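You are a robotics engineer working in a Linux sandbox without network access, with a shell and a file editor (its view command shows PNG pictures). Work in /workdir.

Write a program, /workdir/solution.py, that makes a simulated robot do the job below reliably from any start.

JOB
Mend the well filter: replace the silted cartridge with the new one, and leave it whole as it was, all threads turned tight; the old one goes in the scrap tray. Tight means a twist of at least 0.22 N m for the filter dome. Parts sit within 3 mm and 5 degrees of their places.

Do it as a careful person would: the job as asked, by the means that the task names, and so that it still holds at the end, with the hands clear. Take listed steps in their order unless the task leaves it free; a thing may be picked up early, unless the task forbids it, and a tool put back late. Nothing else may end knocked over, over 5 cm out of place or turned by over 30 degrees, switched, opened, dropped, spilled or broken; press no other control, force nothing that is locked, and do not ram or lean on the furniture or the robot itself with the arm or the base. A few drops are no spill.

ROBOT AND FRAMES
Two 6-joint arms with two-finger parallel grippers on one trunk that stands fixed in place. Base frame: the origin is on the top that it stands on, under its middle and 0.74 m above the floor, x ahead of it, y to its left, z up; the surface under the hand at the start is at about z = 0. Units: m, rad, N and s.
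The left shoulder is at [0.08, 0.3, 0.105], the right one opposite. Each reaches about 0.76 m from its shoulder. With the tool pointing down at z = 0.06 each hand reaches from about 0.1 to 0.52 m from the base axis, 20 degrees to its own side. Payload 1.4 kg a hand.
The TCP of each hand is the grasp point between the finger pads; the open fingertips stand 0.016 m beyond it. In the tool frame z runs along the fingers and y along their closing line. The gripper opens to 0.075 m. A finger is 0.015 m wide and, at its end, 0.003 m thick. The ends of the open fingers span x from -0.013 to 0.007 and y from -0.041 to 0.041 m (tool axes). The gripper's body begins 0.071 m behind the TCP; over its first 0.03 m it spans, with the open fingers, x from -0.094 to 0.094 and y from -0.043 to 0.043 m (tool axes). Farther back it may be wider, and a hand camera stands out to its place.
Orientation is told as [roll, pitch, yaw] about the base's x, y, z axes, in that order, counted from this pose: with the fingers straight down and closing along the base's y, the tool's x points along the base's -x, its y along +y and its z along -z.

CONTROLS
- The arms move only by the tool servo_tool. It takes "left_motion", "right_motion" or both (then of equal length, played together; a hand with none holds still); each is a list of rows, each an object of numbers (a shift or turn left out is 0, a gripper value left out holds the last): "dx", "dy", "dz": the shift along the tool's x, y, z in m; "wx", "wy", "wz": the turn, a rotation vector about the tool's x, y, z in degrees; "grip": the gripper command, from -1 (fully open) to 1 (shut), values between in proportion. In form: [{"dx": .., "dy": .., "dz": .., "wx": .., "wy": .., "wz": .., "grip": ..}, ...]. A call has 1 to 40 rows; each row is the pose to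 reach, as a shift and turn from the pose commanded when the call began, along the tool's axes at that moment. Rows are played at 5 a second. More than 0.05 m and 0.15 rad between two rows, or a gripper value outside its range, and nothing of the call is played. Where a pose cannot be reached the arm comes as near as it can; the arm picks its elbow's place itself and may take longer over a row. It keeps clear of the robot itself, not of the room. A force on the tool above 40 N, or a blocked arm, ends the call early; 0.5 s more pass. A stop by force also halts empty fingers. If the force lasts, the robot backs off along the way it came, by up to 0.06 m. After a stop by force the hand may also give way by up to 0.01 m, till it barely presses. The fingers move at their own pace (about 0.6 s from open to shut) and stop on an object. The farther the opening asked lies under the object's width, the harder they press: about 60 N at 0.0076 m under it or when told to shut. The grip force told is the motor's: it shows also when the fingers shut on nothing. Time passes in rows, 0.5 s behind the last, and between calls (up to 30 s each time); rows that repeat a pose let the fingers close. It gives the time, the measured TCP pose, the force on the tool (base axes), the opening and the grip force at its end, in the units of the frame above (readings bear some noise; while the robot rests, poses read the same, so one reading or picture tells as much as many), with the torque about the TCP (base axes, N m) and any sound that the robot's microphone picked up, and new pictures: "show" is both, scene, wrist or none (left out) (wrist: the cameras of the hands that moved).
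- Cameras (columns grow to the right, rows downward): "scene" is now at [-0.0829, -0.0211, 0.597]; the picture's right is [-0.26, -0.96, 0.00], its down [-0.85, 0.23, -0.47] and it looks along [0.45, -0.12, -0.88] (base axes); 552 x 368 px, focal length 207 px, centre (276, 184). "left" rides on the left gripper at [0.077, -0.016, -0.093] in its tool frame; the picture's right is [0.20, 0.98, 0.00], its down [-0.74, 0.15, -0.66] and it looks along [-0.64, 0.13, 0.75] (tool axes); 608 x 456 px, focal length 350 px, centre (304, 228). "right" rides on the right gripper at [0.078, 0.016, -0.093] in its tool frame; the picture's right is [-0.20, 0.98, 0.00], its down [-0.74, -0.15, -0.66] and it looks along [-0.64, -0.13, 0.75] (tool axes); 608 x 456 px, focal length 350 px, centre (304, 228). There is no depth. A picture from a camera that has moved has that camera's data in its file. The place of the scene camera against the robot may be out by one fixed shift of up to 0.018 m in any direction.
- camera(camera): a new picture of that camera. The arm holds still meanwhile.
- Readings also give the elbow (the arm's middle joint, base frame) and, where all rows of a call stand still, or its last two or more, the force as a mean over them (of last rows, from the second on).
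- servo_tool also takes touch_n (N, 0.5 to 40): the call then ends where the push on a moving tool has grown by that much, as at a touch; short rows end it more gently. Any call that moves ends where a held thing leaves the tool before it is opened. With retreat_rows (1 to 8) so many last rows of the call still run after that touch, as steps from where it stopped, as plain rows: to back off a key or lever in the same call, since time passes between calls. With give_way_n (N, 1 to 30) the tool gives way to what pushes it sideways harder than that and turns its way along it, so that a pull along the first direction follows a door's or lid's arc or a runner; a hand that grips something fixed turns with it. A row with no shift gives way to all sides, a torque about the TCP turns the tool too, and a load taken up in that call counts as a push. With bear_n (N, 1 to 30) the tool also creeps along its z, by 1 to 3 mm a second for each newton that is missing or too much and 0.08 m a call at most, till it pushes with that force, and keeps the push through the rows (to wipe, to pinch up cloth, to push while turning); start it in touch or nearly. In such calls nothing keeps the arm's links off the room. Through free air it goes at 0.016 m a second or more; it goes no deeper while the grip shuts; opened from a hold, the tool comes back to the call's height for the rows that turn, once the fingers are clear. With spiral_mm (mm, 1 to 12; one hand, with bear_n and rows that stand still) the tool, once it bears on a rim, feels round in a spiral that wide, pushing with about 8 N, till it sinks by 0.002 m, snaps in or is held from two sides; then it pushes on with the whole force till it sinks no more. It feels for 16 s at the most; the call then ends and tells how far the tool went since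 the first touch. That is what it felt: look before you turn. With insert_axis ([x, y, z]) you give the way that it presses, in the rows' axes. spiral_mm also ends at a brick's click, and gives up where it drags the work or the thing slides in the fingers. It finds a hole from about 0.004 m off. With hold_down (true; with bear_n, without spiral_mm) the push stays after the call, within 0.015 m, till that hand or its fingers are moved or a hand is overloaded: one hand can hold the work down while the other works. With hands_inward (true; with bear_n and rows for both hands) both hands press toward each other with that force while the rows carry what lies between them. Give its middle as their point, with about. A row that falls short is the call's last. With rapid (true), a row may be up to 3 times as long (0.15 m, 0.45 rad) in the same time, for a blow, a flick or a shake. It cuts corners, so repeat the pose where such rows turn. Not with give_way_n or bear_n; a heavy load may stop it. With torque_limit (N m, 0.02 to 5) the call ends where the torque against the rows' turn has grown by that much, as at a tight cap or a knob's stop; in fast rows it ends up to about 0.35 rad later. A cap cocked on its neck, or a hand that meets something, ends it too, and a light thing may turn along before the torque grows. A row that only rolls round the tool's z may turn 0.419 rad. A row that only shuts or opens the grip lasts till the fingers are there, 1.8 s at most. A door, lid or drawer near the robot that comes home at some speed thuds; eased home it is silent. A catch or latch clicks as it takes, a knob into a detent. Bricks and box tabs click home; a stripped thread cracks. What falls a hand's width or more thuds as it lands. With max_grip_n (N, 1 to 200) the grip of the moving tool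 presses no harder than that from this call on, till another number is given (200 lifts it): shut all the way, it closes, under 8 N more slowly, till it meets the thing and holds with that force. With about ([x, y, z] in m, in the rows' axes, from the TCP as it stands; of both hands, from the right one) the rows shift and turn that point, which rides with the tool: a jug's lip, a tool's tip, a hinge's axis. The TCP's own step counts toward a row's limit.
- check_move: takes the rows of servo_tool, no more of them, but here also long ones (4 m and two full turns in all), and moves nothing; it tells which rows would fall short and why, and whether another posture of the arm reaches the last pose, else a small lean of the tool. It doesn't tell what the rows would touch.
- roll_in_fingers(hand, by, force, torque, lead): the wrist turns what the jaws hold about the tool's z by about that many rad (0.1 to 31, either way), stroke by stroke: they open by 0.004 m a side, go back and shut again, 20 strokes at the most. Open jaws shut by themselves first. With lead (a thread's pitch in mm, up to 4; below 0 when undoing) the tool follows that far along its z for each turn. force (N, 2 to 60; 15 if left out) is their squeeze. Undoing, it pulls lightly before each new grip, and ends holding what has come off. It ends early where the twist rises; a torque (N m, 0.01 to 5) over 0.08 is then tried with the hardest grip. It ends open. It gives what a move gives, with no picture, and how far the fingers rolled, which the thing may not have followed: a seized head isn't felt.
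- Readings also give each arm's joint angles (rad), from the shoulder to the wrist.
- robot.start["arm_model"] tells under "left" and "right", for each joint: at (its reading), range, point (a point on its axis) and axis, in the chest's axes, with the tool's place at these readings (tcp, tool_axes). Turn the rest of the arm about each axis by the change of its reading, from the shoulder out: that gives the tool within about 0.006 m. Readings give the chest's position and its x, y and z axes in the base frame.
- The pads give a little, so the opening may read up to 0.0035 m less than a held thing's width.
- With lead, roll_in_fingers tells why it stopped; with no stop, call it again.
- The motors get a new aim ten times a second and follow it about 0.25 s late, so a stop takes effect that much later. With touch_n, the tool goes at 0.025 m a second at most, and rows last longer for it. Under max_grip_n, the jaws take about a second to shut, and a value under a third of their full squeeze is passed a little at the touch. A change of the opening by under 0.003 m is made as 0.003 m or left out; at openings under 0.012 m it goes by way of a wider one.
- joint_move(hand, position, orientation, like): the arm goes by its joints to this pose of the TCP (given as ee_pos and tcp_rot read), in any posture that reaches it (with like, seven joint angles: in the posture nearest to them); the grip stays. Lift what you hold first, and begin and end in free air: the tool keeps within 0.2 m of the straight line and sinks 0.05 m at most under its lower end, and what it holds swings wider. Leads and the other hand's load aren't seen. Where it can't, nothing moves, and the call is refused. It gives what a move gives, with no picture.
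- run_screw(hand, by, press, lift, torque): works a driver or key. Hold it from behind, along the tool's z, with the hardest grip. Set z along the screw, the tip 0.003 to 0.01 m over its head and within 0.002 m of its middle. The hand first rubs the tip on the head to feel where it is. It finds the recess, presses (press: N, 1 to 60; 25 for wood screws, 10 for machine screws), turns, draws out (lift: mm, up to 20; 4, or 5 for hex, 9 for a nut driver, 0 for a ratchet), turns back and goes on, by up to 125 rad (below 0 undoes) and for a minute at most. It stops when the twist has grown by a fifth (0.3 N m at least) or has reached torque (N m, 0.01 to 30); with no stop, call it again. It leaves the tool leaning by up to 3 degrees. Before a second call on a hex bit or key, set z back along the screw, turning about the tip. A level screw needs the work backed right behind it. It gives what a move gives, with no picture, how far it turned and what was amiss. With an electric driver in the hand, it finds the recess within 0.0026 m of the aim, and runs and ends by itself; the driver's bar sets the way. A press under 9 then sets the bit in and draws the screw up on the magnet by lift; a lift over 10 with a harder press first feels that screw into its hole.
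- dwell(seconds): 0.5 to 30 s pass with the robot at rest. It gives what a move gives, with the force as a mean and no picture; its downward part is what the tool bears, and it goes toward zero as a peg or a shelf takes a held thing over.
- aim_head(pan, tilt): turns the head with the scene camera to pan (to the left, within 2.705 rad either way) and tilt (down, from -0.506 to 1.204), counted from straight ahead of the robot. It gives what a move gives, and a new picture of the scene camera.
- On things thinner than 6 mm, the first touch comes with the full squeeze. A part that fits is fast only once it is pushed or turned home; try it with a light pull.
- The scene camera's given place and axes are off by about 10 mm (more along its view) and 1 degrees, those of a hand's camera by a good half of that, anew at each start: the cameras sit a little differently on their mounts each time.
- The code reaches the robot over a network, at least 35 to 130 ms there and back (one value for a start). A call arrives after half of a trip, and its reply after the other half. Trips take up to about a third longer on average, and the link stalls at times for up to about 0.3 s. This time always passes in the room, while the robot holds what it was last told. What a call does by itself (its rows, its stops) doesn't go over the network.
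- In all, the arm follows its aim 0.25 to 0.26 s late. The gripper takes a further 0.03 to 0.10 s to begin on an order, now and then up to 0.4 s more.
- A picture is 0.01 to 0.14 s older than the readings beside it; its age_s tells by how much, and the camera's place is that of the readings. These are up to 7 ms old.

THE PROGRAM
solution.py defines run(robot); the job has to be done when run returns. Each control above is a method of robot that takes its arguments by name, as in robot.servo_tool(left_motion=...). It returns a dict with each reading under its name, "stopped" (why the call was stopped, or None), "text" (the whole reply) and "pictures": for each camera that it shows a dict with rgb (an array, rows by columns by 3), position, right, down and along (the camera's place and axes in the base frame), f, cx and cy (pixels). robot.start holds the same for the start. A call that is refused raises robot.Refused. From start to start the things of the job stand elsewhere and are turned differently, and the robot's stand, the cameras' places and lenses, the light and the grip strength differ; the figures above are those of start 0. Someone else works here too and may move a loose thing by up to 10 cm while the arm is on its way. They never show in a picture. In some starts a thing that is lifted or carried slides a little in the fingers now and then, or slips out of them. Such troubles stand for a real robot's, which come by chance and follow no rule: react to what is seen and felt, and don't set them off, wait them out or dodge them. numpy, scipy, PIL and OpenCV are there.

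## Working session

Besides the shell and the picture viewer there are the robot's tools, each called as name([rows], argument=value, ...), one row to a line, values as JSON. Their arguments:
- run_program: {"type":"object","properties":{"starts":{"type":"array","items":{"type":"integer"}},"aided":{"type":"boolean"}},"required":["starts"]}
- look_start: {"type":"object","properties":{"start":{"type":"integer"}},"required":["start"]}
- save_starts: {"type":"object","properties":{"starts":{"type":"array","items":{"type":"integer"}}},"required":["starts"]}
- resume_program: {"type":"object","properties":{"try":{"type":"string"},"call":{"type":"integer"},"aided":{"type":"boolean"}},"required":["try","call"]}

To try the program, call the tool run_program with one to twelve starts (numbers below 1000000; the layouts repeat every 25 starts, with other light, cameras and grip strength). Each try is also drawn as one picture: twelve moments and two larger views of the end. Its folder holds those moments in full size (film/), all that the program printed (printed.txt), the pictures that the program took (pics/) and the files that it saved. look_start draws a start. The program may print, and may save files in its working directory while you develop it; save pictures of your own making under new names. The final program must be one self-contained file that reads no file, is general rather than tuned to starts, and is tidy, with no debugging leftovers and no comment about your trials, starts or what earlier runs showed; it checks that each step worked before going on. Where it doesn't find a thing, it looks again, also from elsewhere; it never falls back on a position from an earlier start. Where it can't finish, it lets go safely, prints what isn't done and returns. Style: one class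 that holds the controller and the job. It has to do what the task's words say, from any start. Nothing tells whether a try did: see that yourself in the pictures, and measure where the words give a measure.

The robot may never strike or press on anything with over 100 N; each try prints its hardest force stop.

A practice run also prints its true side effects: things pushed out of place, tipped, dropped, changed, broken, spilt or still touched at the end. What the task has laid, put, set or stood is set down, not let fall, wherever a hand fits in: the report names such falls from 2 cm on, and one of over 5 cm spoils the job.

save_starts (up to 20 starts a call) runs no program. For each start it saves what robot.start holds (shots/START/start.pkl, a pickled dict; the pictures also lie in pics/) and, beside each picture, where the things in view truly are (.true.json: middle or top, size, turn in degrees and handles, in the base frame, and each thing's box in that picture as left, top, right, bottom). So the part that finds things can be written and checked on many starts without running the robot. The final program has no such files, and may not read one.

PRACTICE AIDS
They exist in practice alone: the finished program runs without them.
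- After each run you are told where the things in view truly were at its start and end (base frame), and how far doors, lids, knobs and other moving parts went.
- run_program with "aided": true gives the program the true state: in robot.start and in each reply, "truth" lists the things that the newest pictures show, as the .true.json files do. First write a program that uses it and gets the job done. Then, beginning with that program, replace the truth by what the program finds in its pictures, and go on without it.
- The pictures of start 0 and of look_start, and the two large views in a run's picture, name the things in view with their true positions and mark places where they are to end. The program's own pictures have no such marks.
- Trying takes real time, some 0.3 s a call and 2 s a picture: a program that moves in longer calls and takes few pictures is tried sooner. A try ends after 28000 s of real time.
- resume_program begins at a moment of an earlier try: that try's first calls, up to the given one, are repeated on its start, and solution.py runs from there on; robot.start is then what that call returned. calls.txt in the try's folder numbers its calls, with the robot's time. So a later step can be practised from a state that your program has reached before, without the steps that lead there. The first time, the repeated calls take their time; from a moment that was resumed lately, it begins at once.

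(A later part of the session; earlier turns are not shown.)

```bash
cd /workdir; cat src/b_vision.py
```

```text
    # ------------------------------------------------------------ pictures

    def develop(self, picture, arm=None):
        """A picture with its material maps, judged against the colour of the bench."""
        shot = Record(rgb=cv2.GaussianBlur(picture["rgb"].astype(np.float32), (0, 0), 0.7), arm=arm,
                      given=camera_pose(picture), f=picture["f"], centre=np.array([picture["cx"], picture["cy"]]) - 0.5)
        shot.open = self.unhidden(shot)
        red, green, blue = np.moveaxis(np.log(shot.rgb + 8), -1, 0)
        colours = np.array([blue - red, green - 0.6 * red - 0.4 * blue, green])
        cool, tint, shot.light = colours - self.bench_colour(shot, colours)[:, None, None]
        blue, red = ramp(cool, 0.66, 0.95), ramp(-tint, 0.2, 0.35)
        steel = ramp(cool, 0.12, 0.36) * (1 - blue)
        dark = ramp(cool - 0.35 * shot.light, 0.18, 0.48) * ramp(-shot.light, 0.1, 0.45) * (1 - blue)
        brown = ramp(-cv2.GaussianBlur(tint, (0, 0), 1), 0.025, 0.07) * (1 - red) * (1 - steel)
        grain = 255 * ramp(abs(shot.light - cv2.GaussianBlur(shot.light, (0, 0), 2)), 0.015, 0.05)
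        wires = cv2.medianBlur(grain.astype(np.uint8), 9) / 255
        shot.maps = np.array([blue, steel * (1 - dark), steel, dark, red, brown, np.maximum(steel, wires), 0 * red])
        return shot

    def bench_colour(self, shot, colours):
        """The coolness, tint and lightness of the wood that a picture shows close by."""
        middle = shot.given[:3, 3] * [1, 1, 0] if shot.arm else (0.27, 0, 0)
        points = grid(span(0.25, 0.005), span(0.25, 0.005), [0]) + middle
        pixels = self.pixels(shot, apply(np.linalg.inv(self.camera(shot)), points))
        cool, tint, _ = samples = np.array([self.sample(colour, pixels) for colour in colours])
        wood = (self.sample(shot.open, pixels) > 0) & (cool > -1.1) & (cool < -0.28) & (tint > -0.15)
        return np.median(samples[:, wood] if wood.any() else samples, 1)

    def camera(self, shot, errors=None):
        if shot.arm is None:
            return shot.given
        errors = shot.arm.errors if errors is None else errors
        return self.tool(shot.arm, errors=errors) @ shot.arm.mount @ pose(errors[15:18], errors[18:21])

    @staticmethod
    def pixels(shot, points):
        return points[..., :2] / np.maximum(points[..., 2:], 1e-3) * shot.f + shot.centre

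    @staticmethod
    def sample(image, pixels, *layer):
        where = np.broadcast_arrays(*layer, pixels[..., 1], pixels[..., 0])
        return map_coordinates(image, where, order=1, mode="nearest")

    def unhidden(self, shot):
        """The pixels of a picture that the robot doesn't cover."""
        mask = np.zeros(shot.rgb.shape[:2], np.uint8)
        mask[2:-2, 2:-2] = 1
        view = np.linalg.inv(self.camera(shot))
        if shot.arm:
            mask[-50:] = 0
            for finger in self.fingers(shot.arm):
                corners = self.pixels(shot, apply(view @ self.tool(shot.arm) @ finger, SHAPES["finger"].corners))
                for part in (corners[:8], corners[8:]):
                    cv2.fillConvexPoly(mask, cv2.convexHull(part.round().astype(np.int32)), 0)
        balls = np.vstack([POLE] + [np.c_[self.spheres(arm, arm.q)] for arm in self.arms if arm is not shot.arm])
        for centre, radius in zip(apply(view, balls[:, :3]), balls[:, 3]):
            if centre[2] > 0.05:
                size = (radius + 6 * MM) * shot.f * norm(centre) / centre[2] ** 2
                cv2.circle(mask, self.pixels(shot, centre).round().astype(int), int(min(size, 200)), 0, -1)
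        return mask

    def project(self, shot, form, places):
        """A shape's edge samples at poses in the camera's frame: points, pixels and outward normals."""
        eyes = -np.einsum("kji,kj->ki", places[:, :3, :3], places[:, :3, 3])
        points, tangents, outwards = outline(form, eyes)
        seen = apply(places, points)
        pixels = self.pixels(shot, seen)
        along, out = (self.pixels(shot, apply(places, points + 1e-4 * d)) - pixels for d in (tangents, outwards))
        normals = along[..., ::-1] * [1, -1] / (norm(along)[..., None] + 1e-12)
        return seen, pixels, normals * np.sign((normals * out).sum(-1, keepdims=True))

    def contrast(self, shot, name, places, reach=4 * MM):
        """For each pose, how well a thing's materials end at its edges in a picture."""
        form, view, scores = SHAPES[name], np.linalg.inv(self.camera(shot)), []
        for batch in np.array_split(places, len(places) // 1000 + 1):
            seen, pixels, normals = self.project(shot, form, view @ batch)
            step = normals * np.maximum(reach * shot.f / np.maximum(seen[..., 2:], 0.05), 1.5)
            inside, outside = (self.sample(shot.maps, pixels + side * step, form.material) for side in (-1, 1))
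            valid = (self.sample(shot.open, pixels) > 0) & (seen[..., 2] > 0.03) & (form.material != SHADE)
            expected = np.maximum(valid.sum(1), 0.6 * (form.material != SHADE).sum())
            scores.append(((inside - outside) * valid).sum(1) / expected)
        return np.concatenate(scores)

    def search(self, shot, name, centre, extent, yaws=None, tilt=0, choosy=False):
        """The best pose of a thing that rests round a point, from coarse to fine, and its score."""
        form = SHAPES[name]
        step, turn, rest = form.stride, form.stride / form.radius, resting(form, tilt * DEG)
        period = 2 * np.pi if tilt else form.period
        points = grid(span(extent, step), span(extent, step), [0]) + centre
        points = points[self.plausible(shot, name, points + apply(rest, form.corners)[:, 2].mean() * UP, choosy)]
        rows = np.array([(*point, yaw) for point in points for yaw in yaws or np.arange(0, period + 1e-6, turn)])
        if not len(rows):
            return pose(centre), 0
        offsets = grid([-1, 0, 1], [-1, 0, 1], [0], [-1, 0, 1] if period else [0])
        for keep in (30, 12, 6, 1):
            scores = self.contrast(shot, name, standing(rows) @ rest, max(step, 4 * MM))
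            best = rows[np.argsort(-scores)[:keep]]
            step, turn = step / 2, turn / 2
            rows = np.unique((best[:, None] + offsets * [step, step, 0, turn]).reshape(-1, 4).round(6), axis=0)
        return standing(best)[0] @ rest, scores.max()

    def plausible(self, shot, name, points, choosy):
        """At which points a thing's middle would be in the picture, within the arms' range and not in another thing.

        A choosy search also wants it in plain sight, of the right colour, and off the arms' stands and the decoys.
        """
        form, view = SHAPES[name], np.linalg.inv(self.camera(shot))
        seen, others = apply(view, points), [other for other in self.things if other not in (name, "tray")]
        pixels, away = self.pixels(shot, seen), np.min([norm(points - arm.points[0]) for arm in self.arms], 0)
        free = (seen[:, 2] > 0.04) & (abs(pixels - shot.centre) < shot.centre).all(1) & (away < RANGE + form.radius)
        for other in others:
            if self.things[other].on is None:
                feet = apply(np.linalg.inv(self.where(other)), points * [1, 1, 0])
                free &= distance(SHAPES[other], feet) > 5 * MM
        if choosy:
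            likely = shot.maps[form.material[-1]] * cv2.erode(shot.open, np.ones((15, 15)))
            free &= (away > 0.16) & ((self.sample(likely, pixels) > 0.2) | (name == "fallen dome"))
            free &= self.in_sight(shot, seen, pixels, [(other, view @ self.where(other)) for other in others])
            for decoy in self.decoys:
                free &= norm((points - decoy)[:, :2]) > 0.03
        return free

    def agreement(self, shot, name, places, blur):
        """For each pose, how well a picture's edges of any colour run along those of a thing and its load."""
        down, right = np.gradient(np.log(shot.rgb + 8), axis=(0, 1))
        slopes = right + 1j * down
        grain = (slopes ** 2).sum(-1) / ((abs(slopes) ** 2).sum(-1) + 0.04 ** 2) * shot.open
        grain = np.array([cv2.GaussianBlur(part, (0, 0), blur) - cv2.GaussianBlur(part, (0, 0), 8)
                          for part in (grain.real, grain.imag)])
        view, back, scores = np.linalg.inv(self.camera(shot)), np.linalg.inv(self.where(name)), []
        for part in (name, *self.stack(name)):
            _, pixels, normals = self.project(shot, SHAPES[part], view @ places @ back @ self.where(part))
            x, y = np.moveaxis(normals, -1, 0)
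            scores.append(self.sample(grain, pixels, 0) * (x * x - y * y) + self.sample(grain, pixels, 1) * 2 * x * y)
        return np.hstack(scores).mean(1)

    def hone(self, shot, name, frame, rows, steps):
        """The pose of a thing that agrees best with a picture, and its score.

        Begins with rows of shifts and turns in a frame's axes, and goes on in ever finer steps; small changes win.
        """
        local, offsets = np.linalg.inv(frame) @ self.where(name), grid(*[[-1, 0, 1] if s else [0] for s in steps])
        for keep, blur in (25, 2), (8, 1.2), (3, 0.7), (1, 0.7):
            places = frame @ np.array([pose(row[:3], row[3:]) for row in rows]) @ local
            scores = self.agreement(shot, name, places, blur) - abs(rows) @ [3, 3, 1, 0.15, 0.15, 0.15]
            best = np.argsort(-scores)[:keep]
            steps = np.multiply(steps, [0.6, 0.8, 0.6, 0.6, 0.6, 0.6])
            rows = np.unique((rows[best, None] + offsets * steps).reshape(-1, 6).round(6), axis=0)
        return places[best[0]], scores.max()

    def find_in_hand(self, shot, name):
        """Searches the ways a thing can have slid and pitched in the fingers; one held across doesn't show them."""
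        if abs(self.things[name].place[2, 2]) < 0.7:
            return
        step, turn = 1.5 * MM, 2.5 * DEG
        rows = grid(span(9 * MM, step), [0], span(16 * MM, step) + 9 * MM, [0], span(15 * DEG, turn), [0])
        place, score = self.hone(shot, name, self.tool(), rows, [step, 0.8 * MM, step, 0, turn, 0])
        if score > 0.08:
            self.note(name, np.linalg.inv(self.tool()) @ place, "hand")

    def study(self, shot, name):
        """Finds in a close picture how a fallen part has come to rest, without its load; tells whether it is there."""
        step, finds, centre = 1.5 * MM, [], self.middle(name) * [1, 1, 0]
        for load in self.stack(name):
            del self.things[load]
        guesses = [self.search(shot, name, centre, 0.12, tilt=tilt, choosy=True)[0] for tilt in RESTS[name]]
        for guess in self.where(name), *guesses:
            self.note(name, guess)
            turn = 4 * DEG if abs(guess[2, 2]) < 0.95 else 0
            rows = grid(span(9 * MM, step), span(9 * MM, step), [0], [0], [0], span(4 * turn, 4 * DEG))
            place, score = self.hone(shot, name, upright(self.middle(name)), rows, [step, step, 0, 0, 0, turn])
            finds.append((score + 0.3 * self.contrast(shot, name, place[None])[0], place))
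        score, place = max(finds, key=lambda found: found[0])
        unmoved = finds[0][0] > max(score - 0.1, 0.25)
        self.note(name, finds[0][1] if unmoved else place)
        return score > 0.25

    def tell_ends(self, shot, name, before):
        """Records a fallen part the right way round: as before, unless wires show which end of the screen is open."""
        form, place = SHAPES[name], self.where(name)
        evidence = 0.05 * place[:3, 2] @ before[:3, 2]
        if name == "screen":
            eye = np.linalg.inv(place) @ self.camera(shot)
            toward = eye[:3, 3] - form.height / 2 * UP
            ring = np.array(disc(0, 0, 60 * (toward[2] > 0), 20, SHADE, 90))[:, :3] * MM
            light = self.sample(shot.light, self.pixels(shot, apply(np.linalg.inv(eye), ring)))
            smooth = 0.5 - 10 * np.median(abs(light - np.roll(light, 2)))
            evidence += smooth * np.sign(toward[2]) * ramp(abs(toward[2]) / norm(toward), 0.3, 0.5)
        if evidence < -0.01 and name not in ("bung", "fallen dome") and not self.stack(name):
            self.note(name, place @ pose(form.height * UP, (0, np.pi, 0)))

    def find_rib(self, shot):
        """Turns the dome's recorded pose to where its rib is seen."""
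        form, turns = SHAPES["dome"], span(np.pi / 2, 1.5 * DEG)
        places = np.linalg.inv(self.camera(shot)) @ self.where("dome") @ standing(grid([0], [0], [0], turns))
        _, pixels, normals = (values[:, form.material == SHADE] for values in self.project(shot, form, places))
        inside, outside = (self.sample(shot.light, pixels + side * normals) for side in (-1.5, 1.5))
        blue = self.sample(shot.maps[BLUE], pixels - 2 * normals) * self.sample(shot.open, pixels)
        turn = turns[(abs(inside - outside).clip(max=0.25) * blue).sum(1).argmax()]
        self.things["dome"].place = self.things["dome"].place @ pose(turn=turn * UP)

    def bare(self, point, radius=0.055):
        """Whether there is nothing but the bench round a point, in the newest overview that shows it."""
        offsets = grid(span(radius, 0.005), span(radius, 0.005), [0])
        for shot in reversed(self.overviews):
            pixels = self.pixels(shot, apply(np.linalg.inv(self.camera(shot)), point + offsets[norm(offsets) < radius]))
            if self.sample(shot.open, pixels).mean() > 0.95:
                return (self.sample(shot.maps[[BLUE, STEEL, DARK, RED]].max(0), pixels) > 0.5).mean() < 0.08
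        return False

    def not_red(self, shot):
        """The share of the tray's recorded opening that a picture shows in another colour, the load apart."""
        view = np.linalg.inv(self.camera(shot))
        seen = apply(view @ self.where("tray"), grid(span(0.087, 0.003), span(0.063, 0.003), [0.035]))
        pixels = self.pixels(shot, seen)
        wider = np.diag([1.15, 1.15, 1.1, 1]) @ pose(-3 * MM * UP)
        load = [(name, view @ self.where(name) @ wider) for name in self.stack("hand")]
        shown = self.in_sight(shot, seen, pixels, load) & (self.sample(shot.open, pixels) > 0)
        return 1 - (self.sample(shot.maps[RED], pixels[shown]) > 0.3).sum() / max(shown.sum(), 1)

    def edge_shifts(self, shot, pixels, normals, material, reach, sharp):
        """How far along its normal each edge is seen, if at all: where its material ends, or at any sharp step."""
        steps = span(reach.max() + 2, 0.5)
        lines = pixels[:, None] + steps[:, None] * normals[:, None]
        if sharp:
            colours = np.stack([self.sample(shot.rgb[..., k], lines) for k in range(3)], -1)
            strength, least = norm(colours[:, 2:-4] - colours[:, 4:-2]), 6
        else:
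            profile = self.sample(shot.maps, lines, material[:, None])
            strength, least = profile[:, :-6] - profile[:, 6:], 0.3
        before, middle, after = strength[:, :-2], strength[:, 1:-1], strength[:, 2:]
        nearness = (steps[4:-4] / reach[:, None]) ** 2
        merit = np.where((middle > before) & (middle >= after) & (middle > least) & (nearness <= 1),
                         middle * np.exp(-nearness), 0)
        best = np.arange(len(pixels)), merit.argmax(1)
        bend = (before - 2 * middle + after)[best] - 1e-9
        shifts = steps[4:-4][best[1]] + np.clip(0.25 * (before - after)[best] / bend, -0.25, 0.25)
        return shifts, merit[best] > 0

    # ------------------------------------------------------------ where things are

    def note(self, name, place, on=None):
        """Records a thing's pose: on the bench, in the "hand", or on another thing."""
        self.things[name] = Record(place=place, on=on)

    def set_on(self, name, place, on=None):
        """Records that a thing stands at a pose of the base frame, on the bench or on another thing."""
        self.note(name, np.linalg.inv(self.where(on)) @ place if on else place, on)

    def stack(self, name):
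        """The things that rest on a thing."""
        above = [other for other, thing in self.things.items() if thing.on == name]
        return above + [upper for other in above for upper in self.stack(other)]

    def where(self, name, tool=None, nudges=None):
        thing, pivot = self.things[name], pose(SHAPES[name].grip)
        place = thing.place
        if nudges and name in nudges:
            place = place @ pivot @ nudges[name] @ np.linalg.inv(pivot)
        if thing.on == "hand":
            return (self.tool() if tool is None else tool) @ place
        return self.where(thing.on, tool, nudges) @ place if thing.on else place

    def middle(self, name):
        return (self.where(name) @ pose(SHAPES[name].height / 2 * UP))[:3, 3]

    def fit(self, shot, spreads, needed):
        """Fits outlines to a hand's picture, which refines the arm's errors and the things' poses.

        spreads gives six standard deviations for each thing to be fitted. Nothing is changed
        unless the needed ones are clearly seen.
        """
        arm, size = shot.arm, len(ARM_SPREAD)
        prior = np.r_[arm.errors, np.zeros(6 * len(spreads))]
        cov = block_diag(arm.cov, np.diag(np.concatenate(list(spreads.values())) ** 2))

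        def nudges(state):
            return {name: pose(*row) for name, row in zip(spreads, state[size:].reshape(-1, 2, 3))}

        def bodies(state):
            tool, moved = self.tool(arm, errors=state[:size]), nudges(state)
            places = [self.where(name, tool, moved) for name in self.things]
            places += [tool @ moved.get("finger", np.eye(4)) @ finger for finger in self.fingers(arm)]
            return np.linalg.inv(self.camera(shot, state[:size])) @ places

        names = [*self.things, "finger", "finger"]
        rates = np.array([bodies(prior + step) for step in 1e-5 * np.eye(len(prior))]) @ np.linalg.inv(bodies(prior))
        rates = np.concatenate([rates[..., :3, 3], rates[..., [2, 0, 1], [1, 2, 0]]], -1) / 1e-5
        state, information, matched = prior, np.linalg.inv(cov), {}
        for narrowing in (1, 0.7, 0.5, 0.3, 0.15, 0.05, 0, 0, 0):
            places, terms = bodies(state), []
            for k, name in enumerate(names):
                if name not in spreads:
                    continue
                seen, pixels, normals = (a[0] for a in self.project(shot, SHAPES[name], places[k:k + 1]))
                visible = self.in_sight(shot, seen, pixels, zip(names, places))
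                seen, pixels, normals, material = (a[visible] for a in (seen, pixels, normals, SHAPES[name].material))
                matched[name] = 0
                if len(seen) < 10:
                    continue
                gradient = np.c_[normals * shot.f, -((pixels - shot.centre) * normals).sum(1)] / seen[:, 2:]
                rows = np.c_[gradient, np.cross(seen, gradient)] @ rates[:, k].T
                reach = np.clip(2.5 * narrowing * np.sqrt((rows @ cov * rows).sum(1)), 2.5, 25)
                shifts, found = self.edge_shifts(shot, pixels, normals, material, reach, narrowing == 0)
                matched[name] = (found & (abs(shifts) < 1)).sum() / max(len(seen), 25)
                terms.append(np.c_[rows, shifts + rows @ (state - prior), reach][found])
            if not terms:
                return False
            terms = np.vstack(terms)
            rows, shifts, reach = terms[:, :-2], terms[:, -2], terms[:, -1]
            for scale in (1, 0.4, 0.2):
                misfit = (shifts - rows @ (state - prior)) / (scale * reach)
                weighted = rows.T / (1 + misfit ** 2) / (0.6 * reach) ** 2
                posterior = np.linalg.inv(information + weighted @ rows)
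                state = prior + posterior @ weighted @ shifts
        if any(matched[name] < MATCHED.get(name, 0.5) for name in needed):
            return False
        arm.errors, arm.cov = state[:size], posterior[:size, :size]
        for name, nudge in nudges(state).items():
            if name in self.things and name != "filter":
                pivot = pose(SHAPES[name].grip)
                self.things[name].place = self.things[name].place @ pivot @ nudge @ np.linalg.inv(pivot)
        return True

    def in_sight(self, shot, seen, pixels, bodies):
        """Which points, given in the camera's frame, are in the picture with nothing in front."""
        height, width = shot.open.shape
        visible = (seen[:, 2] > 0.02) & (pixels > 3).all(1) & (pixels < [width - 4, height - 55]).all(1)
        for name, place in bodies:
            back = np.linalg.inv(place)
            visible[visible] = ~blocks(SHAPES[name], back[:3, 3], apply(back, seen[visible]))
        return visible
```

```bash
cd /workdir; cat src/c_motion.py
```

```text
    # ------------------------------------------------------------ moving

    def call(self, control, **arguments):
        self.take_readings(getattr(self.robot, control)(**arguments))
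        return self.reply

    def play(self, targets, grip=None, **options):
        """Takes the motors through joint targets and tells whether nothing stopped them.

        The aim keeps its lead over the motors and takes up the friction of each joint that reverses.
        """
        arm = self.arm
        aims, lead = [arm.aim], arm.aim - arm.q - FRICTION * arm.sense
        for before, q in zip([arm.q, *targets], targets):
            arm.sense = np.where(abs(q - before) > 0.08 * DEG, np.sign(q - before), arm.sense)
            aim = np.clip(q + lead + FRICTION * arm.sense, *(arm.limits + [[0.015], [-0.015]]))
            shift, turn = gap(self.chain(arm, aims[-1])[0], self.chain(arm, aim)[0])
            aims += list(np.linspace(aims[-1], aim, int(max(norm(shift) / 0.042, norm(turn) / 0.135)) + 2)[1:])
        for first in range(0, len(aims) - 1, 40):
            start, *places = (self.chain(arm, aim)[0] for aim in aims[first:first + 41])
            steps = (gap(np.eye(4), np.linalg.inv(start) @ place) for place in places)
            rows = [dict(zip(ROW, np.r_[shift, turn / DEG].tolist()), **({"grip": grip} if grip else {}))
                    for shift, turn in steps]
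            reply = self.call("servo_tool", **{arm.side + "_motion": rows}, **options)
            refused = "out of reach" in reply["text"]
            stopped = reply["stopped"] or refused
            arm.shunned += [arm.q] * refused
            arm.aim = aims[first + len(rows)]
            if stopped or "bear_n" in options:
                arm.aim, arm.sense = arm.q, np.zeros(6)
            self.mind_load()
            if stopped:
                return False
        return True

    def load(self):
        """The thing that the fingers hold, or None."""
        return next((name for name, thing in self.things.items() if thing.on == "hand"), None)

    def holds(self, name):
        return abs(self.arm.width - WIDTHS[name]) < 4 * MM

    def mind_load(self):
        """Breaks off if the load has left the fingers, and records it where it will have landed."""
        name = self.load()
        if name and not self.holds(name):
            place = self.where(name)
            if norm((place[:3, 3] - self.pivot)[:2]) < 0.015:
                self.set_on(name, upright(self.seat(name)[:3, 3], yaw_of(place)), "filter")
            else:
                self.set_on(name, upright(self.middle(name) * [1, 1, 0], yaw_of(place)))
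            raise RuntimeError(f"the {name} slipped out of the fingers")

    def posture(self, arm, goal, q=None, lean=0.0, margin=0.04):
        """Joint angles within the limits for a pose, or None. To reach it, the hand may lean about its load's foot."""
        axis = np.cross(direction(self.bearing(arm, goal[:3, 3] - 0.16 * goal[:3, 2])), UP)
        foot, angle = self.where(self.load(), goal) if self.load() else goal, 0.0
        while angle <= lean:
            found = self.solve(arm, turned(goal, axis * angle, foot[:3, 3]), q)
            excess = 0.1 if found is None else max((found - arm.limits[1]).max(), (arm.limits[0] - found).max()) + margin
            if excess <= 0:
                return found
            angle += max(0.4 * excess, 0.3 * DEG)
        return None

    def postures(self, places, lean, first=None):
        """Joint angles for one pose after another, or None if any is out of reach."""
        found = [first]
        for place in places:
            found.append(self.posture(self.arm, place, found[-1], lean))
            if found[-1] is None:
                return None
        return found[1:]

    def follow(self, places, lean=12 * DEG, **options):
        targets = self.postures(places, lean)
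        if targets is None:
            raise RuntimeError("a pose is out of the arm's reach")
        return self.play(targets, **options)

    def glide(self, goal, step=0.02, **options):
        return self.follow(between(self.tool(), goal, step), **options)

    def slide(self, goal, stage=0.015, **options):
        """Goes straight and slowly to a pose in stages, each of which makes up for what the last one missed."""
        return all(self.glide(place, 3 * MM, **options) for place in between(self.tool(), goal, stage))

    def bear(self, rows=3, **options):
        """Lets the hand creep straight down till something bears it; returns how far it sank."""
        before = self.tool()
        self.play([self.arm.q] * rows, bear_n=8, insert_axis=(-before[2, :3]).tolist(), **options)
        return before[2, 3] - self.tool()[2, 3]

    def sink(self, goal, stage):
        """Goes down to a pose; tells whether it got there. Friction can feign a touch, so each is tried."""
        for _ in range(8):
            if self.slide(goal, stage, touch_n=10):
                return True
            if self.bear() < 4 * MM:
                break
        return False

    def settle(self, goal, point=(0, 0, 0), tolerance=0.8 * MM):
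        """Goes to a pose and makes one point of the tool frame exact, by the big joints, which stick least."""
        arm = self.arm
        self.glide(goal, 4 * MM)
        for _ in range(4):
            here, there = (apply(place, np.array([point]))[0] for place in (self.tool(), goal))
            if not tolerance < norm(there - here) < 8 * MM:
                break
            _, points, axes = self.chain(arm, arm.q)
            step = np.linalg.solve(np.cross(axes[:3], here - points[:3]).T, there - here)
            self.play([arm.q + share * np.r_[step, 0, 0, 0] for share in (0.4, 0.8)])

    def squeeze(self, force):
        """Shuts the fingers with this force, or opens them wide for 0."""
        if force:
            self.play([self.arm.q] * 4, grip=1, max_grip_n=force)
        else:
            self.play([self.arm.q] * 2, grip=-1)

    # ------------------------------------------------------------ keeping clear

    @staticmethod
    def bearing(arm, point):
        return np.arctan2(*(point - arm.points[0])[1::-1])

    def root(self, name):
        """What a thing rests on in the end: the "hand", or the lowest thing of its stack."""
        while name != "hand" and self.things[name].on:
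            name = self.things[name].on
        return name

    def clearance(self, arm, q, ignore=()):
        """The least gap between an arm at these joint angles, with what it holds, and all else."""
        centres, radii = (values[1:] for values in self.spheres(arm, q))
        own = len(centres) - len(HAND) - 2 * len(FINGER)
        for name in self.stack("hand"):
            corners = apply(self.where(name, self.tool(arm, q)), SHAPES[name].corners)
            centres, radii = np.vstack([centres, corners]), np.r_[radii, np.zeros(len(corners))]
        heights = centres[:, 2] - radii
        gaps = [heights.min() + 15 * MM, heights[:own + len(HAND)].min() - 5 * MM]
        for name in self.things:
            if self.root(name) not in ("hand", *ignore):
                local = apply(np.linalg.inv(self.where(name)), centres)
                gaps.append((distance(SHAPES[name], local) - radii).min() - DOUBT.get(name, 0))
        for other in self.arms:
            balls, sizes = self.spheres(other, q if other is arm else other.rest)
            balls = np.c_[balls[:2], sizes[:2]] if other is arm else np.c_[balls, sizes + ARMS_APART]
            balls = np.vstack([balls, np.r_[apply(self.stand(other), other.points)[0], 0.05], POLE, TRUNK])
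            first = own if other is arm else 0
            apart = norm(centres[first:, None] - balls[:, :3]) - radii[first:, None] - balls[:, 3]
            gaps.append(apart.min() - 8 * MM)
        return min(gaps)

    def route(self, goal, height, dip):
        """Poses up, round the arm's stand at a height, and down; dip draws the middle toward the stand."""
        ends, foot = (self.tool(), goal), self.arm.points[0] * [1, 1, 0]
        tops = [raised(end, height - end[2, 3]) for end in ends]
        bearings = [self.bearing(self.arm, end[:3, 3]) for end in ends]
        first, last = (np.linalg.inv(upright(foot, bearing)) @ top for bearing, top in zip(bearings, tops))
        sweep, radius = wrap(bearings[1] - bearings[0]), max(first[0, 3], last[0, 3])
        count = int(max(abs(sweep) * max(radius / 0.025, 9), dip / 0.008, len(between(first, last, 0.025)))) + 1
        across = []
        for share in np.linspace(0, 1, count + 1)[1:]:
            place = blend(first, last, share)
            place[0, 3] = max(place[0, 3] - dip * np.sin(np.pi * share), min(place[0, 3], 0.15))
            across.append(upright(foot, bearings[0] + sweep * share) @ place)
        return between(ends[0], tops[0], 0.02), across, between(tops[1], goal, 0.02)

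    def by_joints(self, up, across, down):
        """Joint angles for a route on which the wrist can't keep to the poses across."""
        first, last = self.postures(up, 25 * DEG), self.postures(across[-1:] + down, 25 * DEG, self.arm.zero)
        return first and last and first + list(np.linspace(first[-1], last[0], len(across) + 1)[1:-1]) + last

    def travel(self, goal):
        """Goes to a pose by the lowest way that is clear; tells whether there is one."""
        floor, ways = max(self.tool()[2, 3], goal[2, 3]), []
        for rise, dip in grid([0, 0.02, 0.04, 0.07, 0.1, 0.14], [0, 0.06, 0.13]):
            up, across, down = self.route(goal, floor + rise, dip)
            targets = self.postures(up + across + down, 25 * DEG) or self.by_joints(up, across, down)
            if targets is not None:
                rooms = [self.clearance(self.arm, q) for q in targets[len(up) - 1:]]
                room = min(rooms[:-len(down)])
                if min(rooms) > -2 * MM and room > min(rooms[-1] - 2 * MM, 5 * MM):
                    ways.append((room - 0.05 * rise, targets + targets[-1:]))
                    if room > 18 * MM:
                        break
        return bool(ways) and self.play(max(ways, key=lambda way: way[0])[1])

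    def go(self, goal):
        if not (self.travel(goal) or self.travel(goal)):
            self.arm.shunned += self.postures([goal], 25 * DEG, self.arm.zero) or []
            raise RuntimeError("there is no clear way for the arm")

    @staticmethod
    def hovering(arm, heading, radius, height=0.21, tilt=17 * DEG):
        """A pose well above the bench."""
        return hand_pose(arm.points[0] * [1, 1, 0] + radius * direction(heading) + height * UP, heading, tilt)

    def back_off(self, heading=0.0):
        """Draws the hand up from a place that may be a tight one, by the clearest straight way toward a heading."""
        arm = self.arm
        goals = [self.hovering(arm, heading + swing, radius) for radius in (0.21, 0.28) for swing in SWINGS[:3]]
        ways = filter(None, (self.postures(between(self.tool(), goal, 0.02), 25 * DEG) for goal in goals))
        self.play(max(ways, key=lambda way: np.mean([min(self.clearance(arm, q), 0.04) for q in way]), default=[]))
        arm.rest = arm.q

    def retire(self):
        """Takes the working arm to a place of rest that is well clear of the filter."""
        rests = [self.hovering(self.arm, heading * DEG, 0.29) for heading in (0, 20, -20, 45, -45)]
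        for _ in range(2):
            if any(self.travel(rest) for rest in rests if norm((rest[:3, 3] - self.pivot)[:2]) > 0.1):
                self.arm.rest = self.arm.q
                return
            self.back_off(self.bearing(self.arm, self.tool()[:3, 3]))
        raise RuntimeError("there is no clear way to a place of rest")

    def nearest_arm(self, name):
        return min(self.arms, key=lambda arm: norm(arm.points[0] - self.middle(name)))

    def use(self, arm):
        """Makes an arm the working one, calibrated, and lets the other rest."""
        if arm is not self.arm:
            self.retire()
            self.arm = arm
        if not arm.calibrated:
            self.calibrate()

    @staticmethod
    def holding(name, place, heading, angle):
        """The pose of a hand that holds a thing at a place: from a heading, at an angle to the thing's axis."""
        form = SHAPES[name]
        grip = form.grip if abs(angle) < 110 * DEG else form.height * UP - form.grip
        return hand_pose(apply(place, grip[None])[0], heading, angle - lean_of(place, heading)) @ pose(-form.reach * UP)

    def approach(self, arm, name, place, angle, headings=None):
        """The merit and the heading of the best way to hold a thing at a place, at an angle to its axis.

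        Postures near those in which the arm has been held up count as tighter than they seem.
        """
        bearing, rise = self.bearing(arm, place[:3, 3]), self.headroom(name, place) - 5 * MM
        ignore = [self.root(name)] if self.root(name) != "filter" else []
        ignore += [other for other in ("filter", "tray") if self.stands_in(other, place)]
        if headings is None:
            headings = bearing + SWINGS if abs(place[2, 2]) > 0.95 else yaw_of(place) + np.array([0, np.pi])
        best = -np.inf, None
        for heading in headings if norm(place[:3, 3] - arm.points[0]) < RANGE else []:
            tilt, hand = wrap(angle - lean_of(place, heading)), self.holding(name, place, heading, angle)
            cost = (6 * abs(wrap(heading - bearing)) + 12 * abs(tilt - 10 * DEG) + 40 * max(tilt - 25 * DEG, 0)) * MM
            if abs(tilt) > (42 if "filter" in ignore else 62) * DEG or 20 * MM - cost < best[0]:
                continue
            low = self.posture(arm, hand, arm.zero, margin=0.09)
            high = None if low is None else self.posture(arm, raised(hand, rise), low, margin=0.06)
            if high is not None:
                room = min(20 * MM, *(self.clearance(arm, q, ignore) for q in (low, high)))
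                room -= 8 * MM * sum(min(norm(q - low), norm(q - high)) < 0.35 for q in arm.shunned)
                if room > 2 * MM and room - cost > best[0]:
                    best = room - cost, heading
        return best

    def stands_in(self, name, place):
        local = apply(np.linalg.inv(self.where(name)), place[None, :3, 3] * [1, 1, 0])
        return distance(SHAPES[name], local)[0] < 1 * MM

    def headroom(self, name, place):
        """How far a thing has to rise from a place to be free of what is round it."""
        tops = {"filter": CLEAR_HEIGHT.get(name, 0.122), "tray": SHAPES["tray"].height}
        top = next((top for other, top in tops.items() if self.stands_in(other, place)), 12 * MM)
        return top + 12 * MM - apply(place, SHAPES[name].corners)[:, 2].min()

    def grips(self, name, place, target):
        """The ways to take a thing from a place to a target: merit, arm, the hand's angle to it and its heading."""
        options = []
        for arm in self.arms:
            bearing = self.bearing(arm, place[:3, 3])
            ribs = [align(yaw_of(place), bearing)] if name == "dome" else None
            for angle in TILTS if is_upright(place) else span(50 if name == "bung" else 130, 10) * DEG:
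                merit, heading = self.approach(arm, name, place, angle, ribs)
                if heading is not None:
                    merit += self.approach(arm, name, target, angle)[0] - 10 * MM * (arm is not self.arm)
                    options.append((merit, arm, angle, heading))
        return [option for option in options if option[0] > -np.inf]

    def plan(self, name, target):
        options = self.grips(name, self.where(name), target)
        if not options:
            raise RuntimeError(f"no hand can take the {name} where it has to go")
        return max(options, key=lambda option: option[0])[1:]
```

```bash
cd /workdir; sed -n 1,300p src/d_job.py
```

```text
    # ------------------------------------------------------------ finding things

    def look(self):
        side = self.arm.side
        return self.develop(self.robot.camera(camera=side)["pictures"][side], self.arm)

    def overlook(self, pan=0.0):
        reply = self.call("aim_head", pan=float(self.gaze[0] + pan), tilt=float(self.gaze[1]))
        self.overviews.append(self.develop(reply["pictures"]["scene"]))
        return self.overviews[-1]

    def lookouts(self):
        """Pictures of the bench from one place after another."""
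        yield self.overlook()
        toward = self.bearing(self.arm, self.pivot)
        for heading in (0, toward + 40 * DEG, toward - 40 * DEG, toward):
            if self.travel(self.hovering(self.arm, heading, 0.22)):
                yield self.look()
                yield self.overlook()
        for pan in (-0.6, 0.6):
            yield self.overlook(pan)

    def pick_out(self, shot, name, centre=(0.3, 0, 0), extent=0.8, fallen=False):
        """Searches a picture for a thing on the bench, and records it if it is clearly there."""
        yaws, tilts = [yaw_of(self.where(name))] if name == "dome" else None, RESTS[name] if fallen else [0]
        finds = [self.search(shot, name, centre, extent, yaws, tilt, fallen) for tilt in tilts]
        place, score = max(finds, key=lambda found: found[1])
        if score > CLEARLY[name]:
            self.note(name, place)
        return score > CLEARLY[name]

    def find(self, *names):
        for shot in self.lookouts():
            names = [name for name in names if not self.pick_out(shot, name, fallen=name in self.fallen)]
            if not names:
                return
        raise RuntimeError(f"the {names[0]} is nowhere to be seen")

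    def track_down(self, name):
        """Looks closely for a fallen part: where it should have landed, then at one likely spot after another."""
        self.decoys = []
        if name == "old cartridge" and self.tray_is_filled():
            return self.note(name, pose(), "tray")
        for _ in range(6):
            if self.visit(name):
                return
            self.decoys.append(self.middle(name))
            self.find(name)
        raise RuntimeError(f"the {name} can't be made out")

    def tray_is_filled(self):
        return self.visit("tray") and self.not_red(self.look()) > 0.07

    def find_leaflet(self, shots):
        """Records the leaflet, which faces the robot and stands in the arms' way, from the clearest picture."""
        finds = [self.search(shot, "leaflet", (0.3, 0, 0), 0.8) for shot in shots]
        for place, score in sorted(finds, key=lambda found: found[1]):
            if score > CLEARLY["leaflet"] and np.linalg.inv(place)[1, 3] < -0.16:
                self.note("leaflet", place)

    def find_filter(self, shots):
        """Records the filter, which its blue parts give away, from the clearest picture; tells whether it is seen."""
        blues = [self.search(shot, "dome", (0.3, 0, SEATS["dome"]), 0.7)[0][:3, 3] * [1, 1, 0] for shot in shots]
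        for extent in (0.02, 0.12):
            finds = [self.search(shot, "filter", blue, extent) for shot, blue in zip(shots, blues)]
            place, score = max(finds, key=lambda found: found[1])
            if score > CLEARLY["filter"]:
                self.pivot = place[:3, 3]
                self.note("filter", place)
                self.note("wall", place)
                self.note("dome", pose(SEATS["dome"] * UP), "filter")
                return True
        return False

    def calibrate(self):
        """Learns the working arm's errors from pictures of the filter and of its own fingers."""
        arm, good = self.arm, 0
        beyond = max(norm(self.pivot - arm.points[0]) - 0.47, 0)
        self.back_off()
        for swing, tilt, back, height in VIEWS:
            heading = self.bearing(arm, self.pivot) + swing * DEG / (1 + beyond / 0.05)
            point = self.pivot + height * UP - (back + 1.5 * beyond) * direction(heading)
            if not self.travel(hand_pose(point, heading, tilt * DEG + 2.5 * beyond)):
                continue
            shot = self.look()
            if not good:
                self.fit(shot, {"finger": FIXED}, ["finger"])
                place, score = self.search(shot, "filter", self.pivot, 0.08, [yaw_of(self.where("filter"))])
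                if score < 0.15:
                    continue
                arm.errors[9:12] -= place[:3, 3] - self.pivot
            good += self.fit(shot, {"filter": FIXED, **{name: SEATED for name in self.stack("filter")}}, ["filter"])
        if good < 3:
            raise RuntimeError("the hand's camera doesn't make out the filter")
        arm.calibrated = True

    def measure(self, shot, name, spread):
        """Fits a thing, what rests on it and the filter; tells whether it is seen, a screen with its bung."""
        spreads = {name: spread, **{other: SEATED for other in self.stack(name)}, "filter": FIXED}
        return self.fit(shot, spreads, [name, "bung"] if "bung" in spreads else [name])

    def spot(self, name):
        """Measures with the hand's camera where a thing is; tells whether it is there."""
        shot, records, before, on = self.look(), dict(self.things), self.where(name), self.things[name].on
        fallen = name in self.fallen and not on
        seen = (is_upright(before) and (on or self.pick_out(shot, name, before[:3, 3] * [1, 1, 0], 0.15))
                and self.measure(shot, name, SEATED if on else LOOSE))
        if fallen and not seen:
            self.things[name] = records[name]
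            seen = self.study(shot, name)
        if not seen:
            self.things = records
        elif fallen:
            self.tell_ends(shot, name, before)
        elif name == "dome":
            self.find_rib(shot)
            self.measure(shot, name, TURNING)
        return seen

    def examine(self, name):
        """Like spot, but looks again from either side before it gives a thing up."""
        views = [turned(raised(self.tool(), 0.01), swing * UP, self.where(name)[:3, 3]) for swing in (0.5, -0.5)]
        return self.spot(name) or any(self.travel(view) and self.spot(name) for view in views)

    def visit(self, name):
        """Takes a hand to where its camera has a thing on the bench in view, and examines the thing."""
        point = self.middle(name)
        for arm in sorted(self.arms, key=lambda arm: arm is not self.arm):
            away = norm(point - arm.points[0])
            radius = np.clip(away - 0.1, 0.14, 0.4)
            tilt = max(np.arctan2(away - radius, 0.14) - 27 * DEG, -4 * DEG)
            if away < RANGE:
                self.use(arm)
                if self.travel(self.hovering(arm, self.bearing(arm, point), radius, 0.14, tilt)):
                    return self.examine(name)
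        return False

    # ------------------------------------------------------------ where things go

    def seat(self, name):
        return raised(self.where("filter"), THREAD_START if name == "dome" else SEATS[name])

    def room(self, name, points):
        """How far points are from all else that stands on the bench; loose things get a wider berth."""
        return np.min([distance(SHAPES[other], apply(np.linalg.inv(self.where(other)), points))
                       - (0.03 if other != "filter" else 0) for other in self.things
                       if self.things[other].on is None and other != name], 0)

    def roomy_spots(self, name):
        """Points of the bench that are clear of the other things and easy to reach, the best first."""
        spots = apply(self.where("filter"), grid(span(0.36, 0.02), span(0.16, 0.02), [0]))
        room = self.room(name, spots + 0.01 * UP)
        radii = norm((spots - self.arm.points[0])[:, :2])
        merits = room.clip(max=0.085) - 0.12 * norm(spots - self.pivot) - 0.2 * abs(radii - 0.27)
        usable = (room > 0.045) & (radii > 0.2) & (radii < 0.46) & (norm(spots) > 0.13) & (spots[:, 0] > 0.04)
        return spots[usable][np.argsort(-merits[usable])]

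    def parking(self, name):
        """A place near the filter, seen to be bare, for a part that has come off."""
        spare = "new cartridge"
        for count, shot in enumerate(self.lookouts()):
            if name != spare and self.things[spare].on is None:
                self.pick_out(shot, spare, self.where(spare)[:3, 3], 0.15)
            for spot in filter(self.bare, self.roomy_spots(name)):
                if self.approach(self.arm, name, upright(spot), 20 * DEG)[0] > (8 * MM if count < 3 else 0):
                    return upright(spot)
        raise RuntimeError(f"there is no room to set the {name} down")

    def halfway(self, name):
        """A place on the bench to which one grip takes a thing: standing, or else lying so that it can be stood up."""
        now = self.where(name)
        spots = [self.parking(name)[:3, 3], self.middle(name) * [1, 1, 0]]
        spots += filter(self.bare, self.roomy_spots(name)[::5])
        for place in map(upright, spots):
            if self.grips(name, now, place):
                return place
        for spot in spots if not is_upright(now) else []:
            for yaw in np.arange(0, 360, 30) * DEG:
                place = upright(spot, yaw) @ resting(SHAPES[name], RESTS[name][1] * DEG)
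                if self.grips(name, place, upright(spot)) and self.grips(name, now, place):
                    return place
        raise RuntimeError(f"no hand can get at the {name}")

    def scrap_place(self):
        """Measures the tray; returns the place on its floor, well inside its walls, that is easiest to reach."""
        for _ in range(3):
            if self.visit("tray"):
                break
            self.find("tray")
        else:
            raise RuntimeError("the tray can't be made out")
        arm, now = self.nearest_arm("tray"), self.where("old cartridge")
        spots = apply(self.where("tray"), grid(span(0.045, 0.005), span(0.02, 0.005), [4 * MM]))
        radii = norm(spots - arm.points[0])
        spot = spots[np.argmin(abs(radii - radii.clip(0.21, 0.42)) + 0.3 * norm(spots - spots.mean(0)))]
        tilt = 0 if is_upright(now) else np.copysign(np.pi / 2, lean_of(now, self.bearing(arm, now[:3, 3])))
        return upright(spot, self.bearing(arm, spot)) @ resting(SHAPES["old cartridge"], tilt)

    # ------------------------------------------------------------ taking and setting down

    def standoff(self, name, place, heading, angle):
        """A pose of the hand above and behind a thing's place, from which its camera sees that place."""
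        back = 0.03 * ramp(norm((place[:3, 3] - self.arm.points[0])[:2]), 0.12, 0.17)
        shift = (0.045 if name == "dome" else 0.06) * UP - back * direction(heading)
        return pose(shift) @ self.holding(name, place, heading, angle)

    def grasp(self, name, goal):
        """Lowers the open hand round a thing and shuts it; tells whether the thing is held."""
        if self.sink(goal, 0.02) or norm(gap(self.tool(), goal)[0]) < 5 * MM:
            self.settle(goal, tolerance=1.2 * MM)
            self.squeeze(SQUEEZE[name])
            if self.holds(name):
                self.note(name, np.linalg.inv(self.tool()) @ spun(self.where(name), self.tool()), "hand")
                return True
            self.squeeze(0)
        return False

    def lift(self, name, place, on):
        """Lifts the held thing clear of its place and tells whether it came; if not, the hand leaves it there."""
        free = name != "dome" or on != "filter" or self.comes_off()
        if free and self.slide(raised(self.tool(), self.headroom(name, place) - self.height(name, place)), 0.012):
            return True
        self.slide(raised(self.tool(), -self.height(name, place)))
        self.set_on(name, place, on)
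        self.squeeze(0)
        self.slide(raised(self.tool(), 0.04), 0.02)
        return False

    def take(self, name, target):
        """Grasps a thing in a way that suits its target, and lifts it clear."""
        for _ in range(6):
            arm, angle, heading = self.plan(name, target)
            self.use(arm)
            before = self.where(name)
            self.go(self.standoff(name, before, heading, angle))
            if not self.examine(name):
                self.find(name)
                continue
            place, on = self.where(name), self.things[name].on
            turn = wrap(yaw_of(place) - heading, np.pi) if name == "dome" or abs(place[2, 2]) < 0.95 else 0
            if norm(gap(before, place)[0]) > 0.02 or abs(turn) > 15 * DEG or before[:3, 2] @ place[:3, 2] < 0.9:
                continue
            goal = self.holding(name, place, heading + turn, angle)
            self.glide(raised(goal, 0.04))
            if not self.grasp(name, goal):
                self.glide(raised(goal, 0.045))
            elif self.lift(name, place, on):
                self.origin = None if on else place
                return
            elif name == "dome" and on == "filter":
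                self.screw_off(np.pi)
        raise RuntimeError(f"the {name} couldn't be taken")

    def setting(self, name, target, heading):
        """The pose of the hand in which the held thing rests on a target."""
        return spun(target, upright(target[:3, 3], heading)) @ np.linalg.inv(self.things[name].place)

    def height(self, name, target):
        return self.where(name)[2, 3] - target[2, 3]

    def bring(self, name, target):
        """Carries the held thing to just above a target; returns the hand's heading and picture there."""
        self.find_in_hand(self.look(), name)
        held = self.things[name]
        self.note(name, target)
        angles = np.array([0, 3, -3]) * DEG + np.arctan2(-held.place[0, 2], -held.place[2, 2])
        headings = (self.approach(self.arm, name, target, angle)[1] for angle in angles)
        heading = next((each for each in headings if each is not None), None)
        self.things[name] = held
        if heading is None:
            raise RuntimeError(f"the {name} can't be brought to its place")
        self.go(raised(self.setting(name, target, heading), self.headroom(name, target)))
        shot = self.look()
        self.find_in_hand(shot, name)
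        return heading, shot

    def lower(self, name, target, heading):
        """Lowers the held thing toward a target till something bears it."""
        goal = self.setting(name, target, heading)
        self.settle(raised(goal, self.headroom(name, target) - 5 * MM), self.things[name].place[:3, 3])
        if self.sink(goal, 0.012):
            self.bear(5)

    def let_go(self, name, target, on=None):
        """Opens the hand, draws it back and sees that the thing stands on its target."""
        self.set_on(name, spun(target, self.where(name)), on)
        self.squeeze(0)
        self.slide(raised(self.tool(), 0.04), 0.02)
        self.glide(pose(0.02 * UP - 0.03 * direction(yaw_of(self.tool()))) @ self.tool(), lean=25 * DEG)
        seen = self.tray_is_filled() if on == "tray" else self.examine(name)
        if not seen or (on == "filter" and norm(gap(self.where(name), target)[0]) > 3.5 * MM):
            raise RuntimeError(f"the {name} isn't where it was set down")

    def park(self, name, target):
        """Sets the held thing down on the bench or in the tray."""
        heading, shot = self.bring(name, target)
        on = "tray" if self.stands_in("tray", target) else None
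        if on:
            self.fit(shot, {"tray": LOOSE}, [])
```

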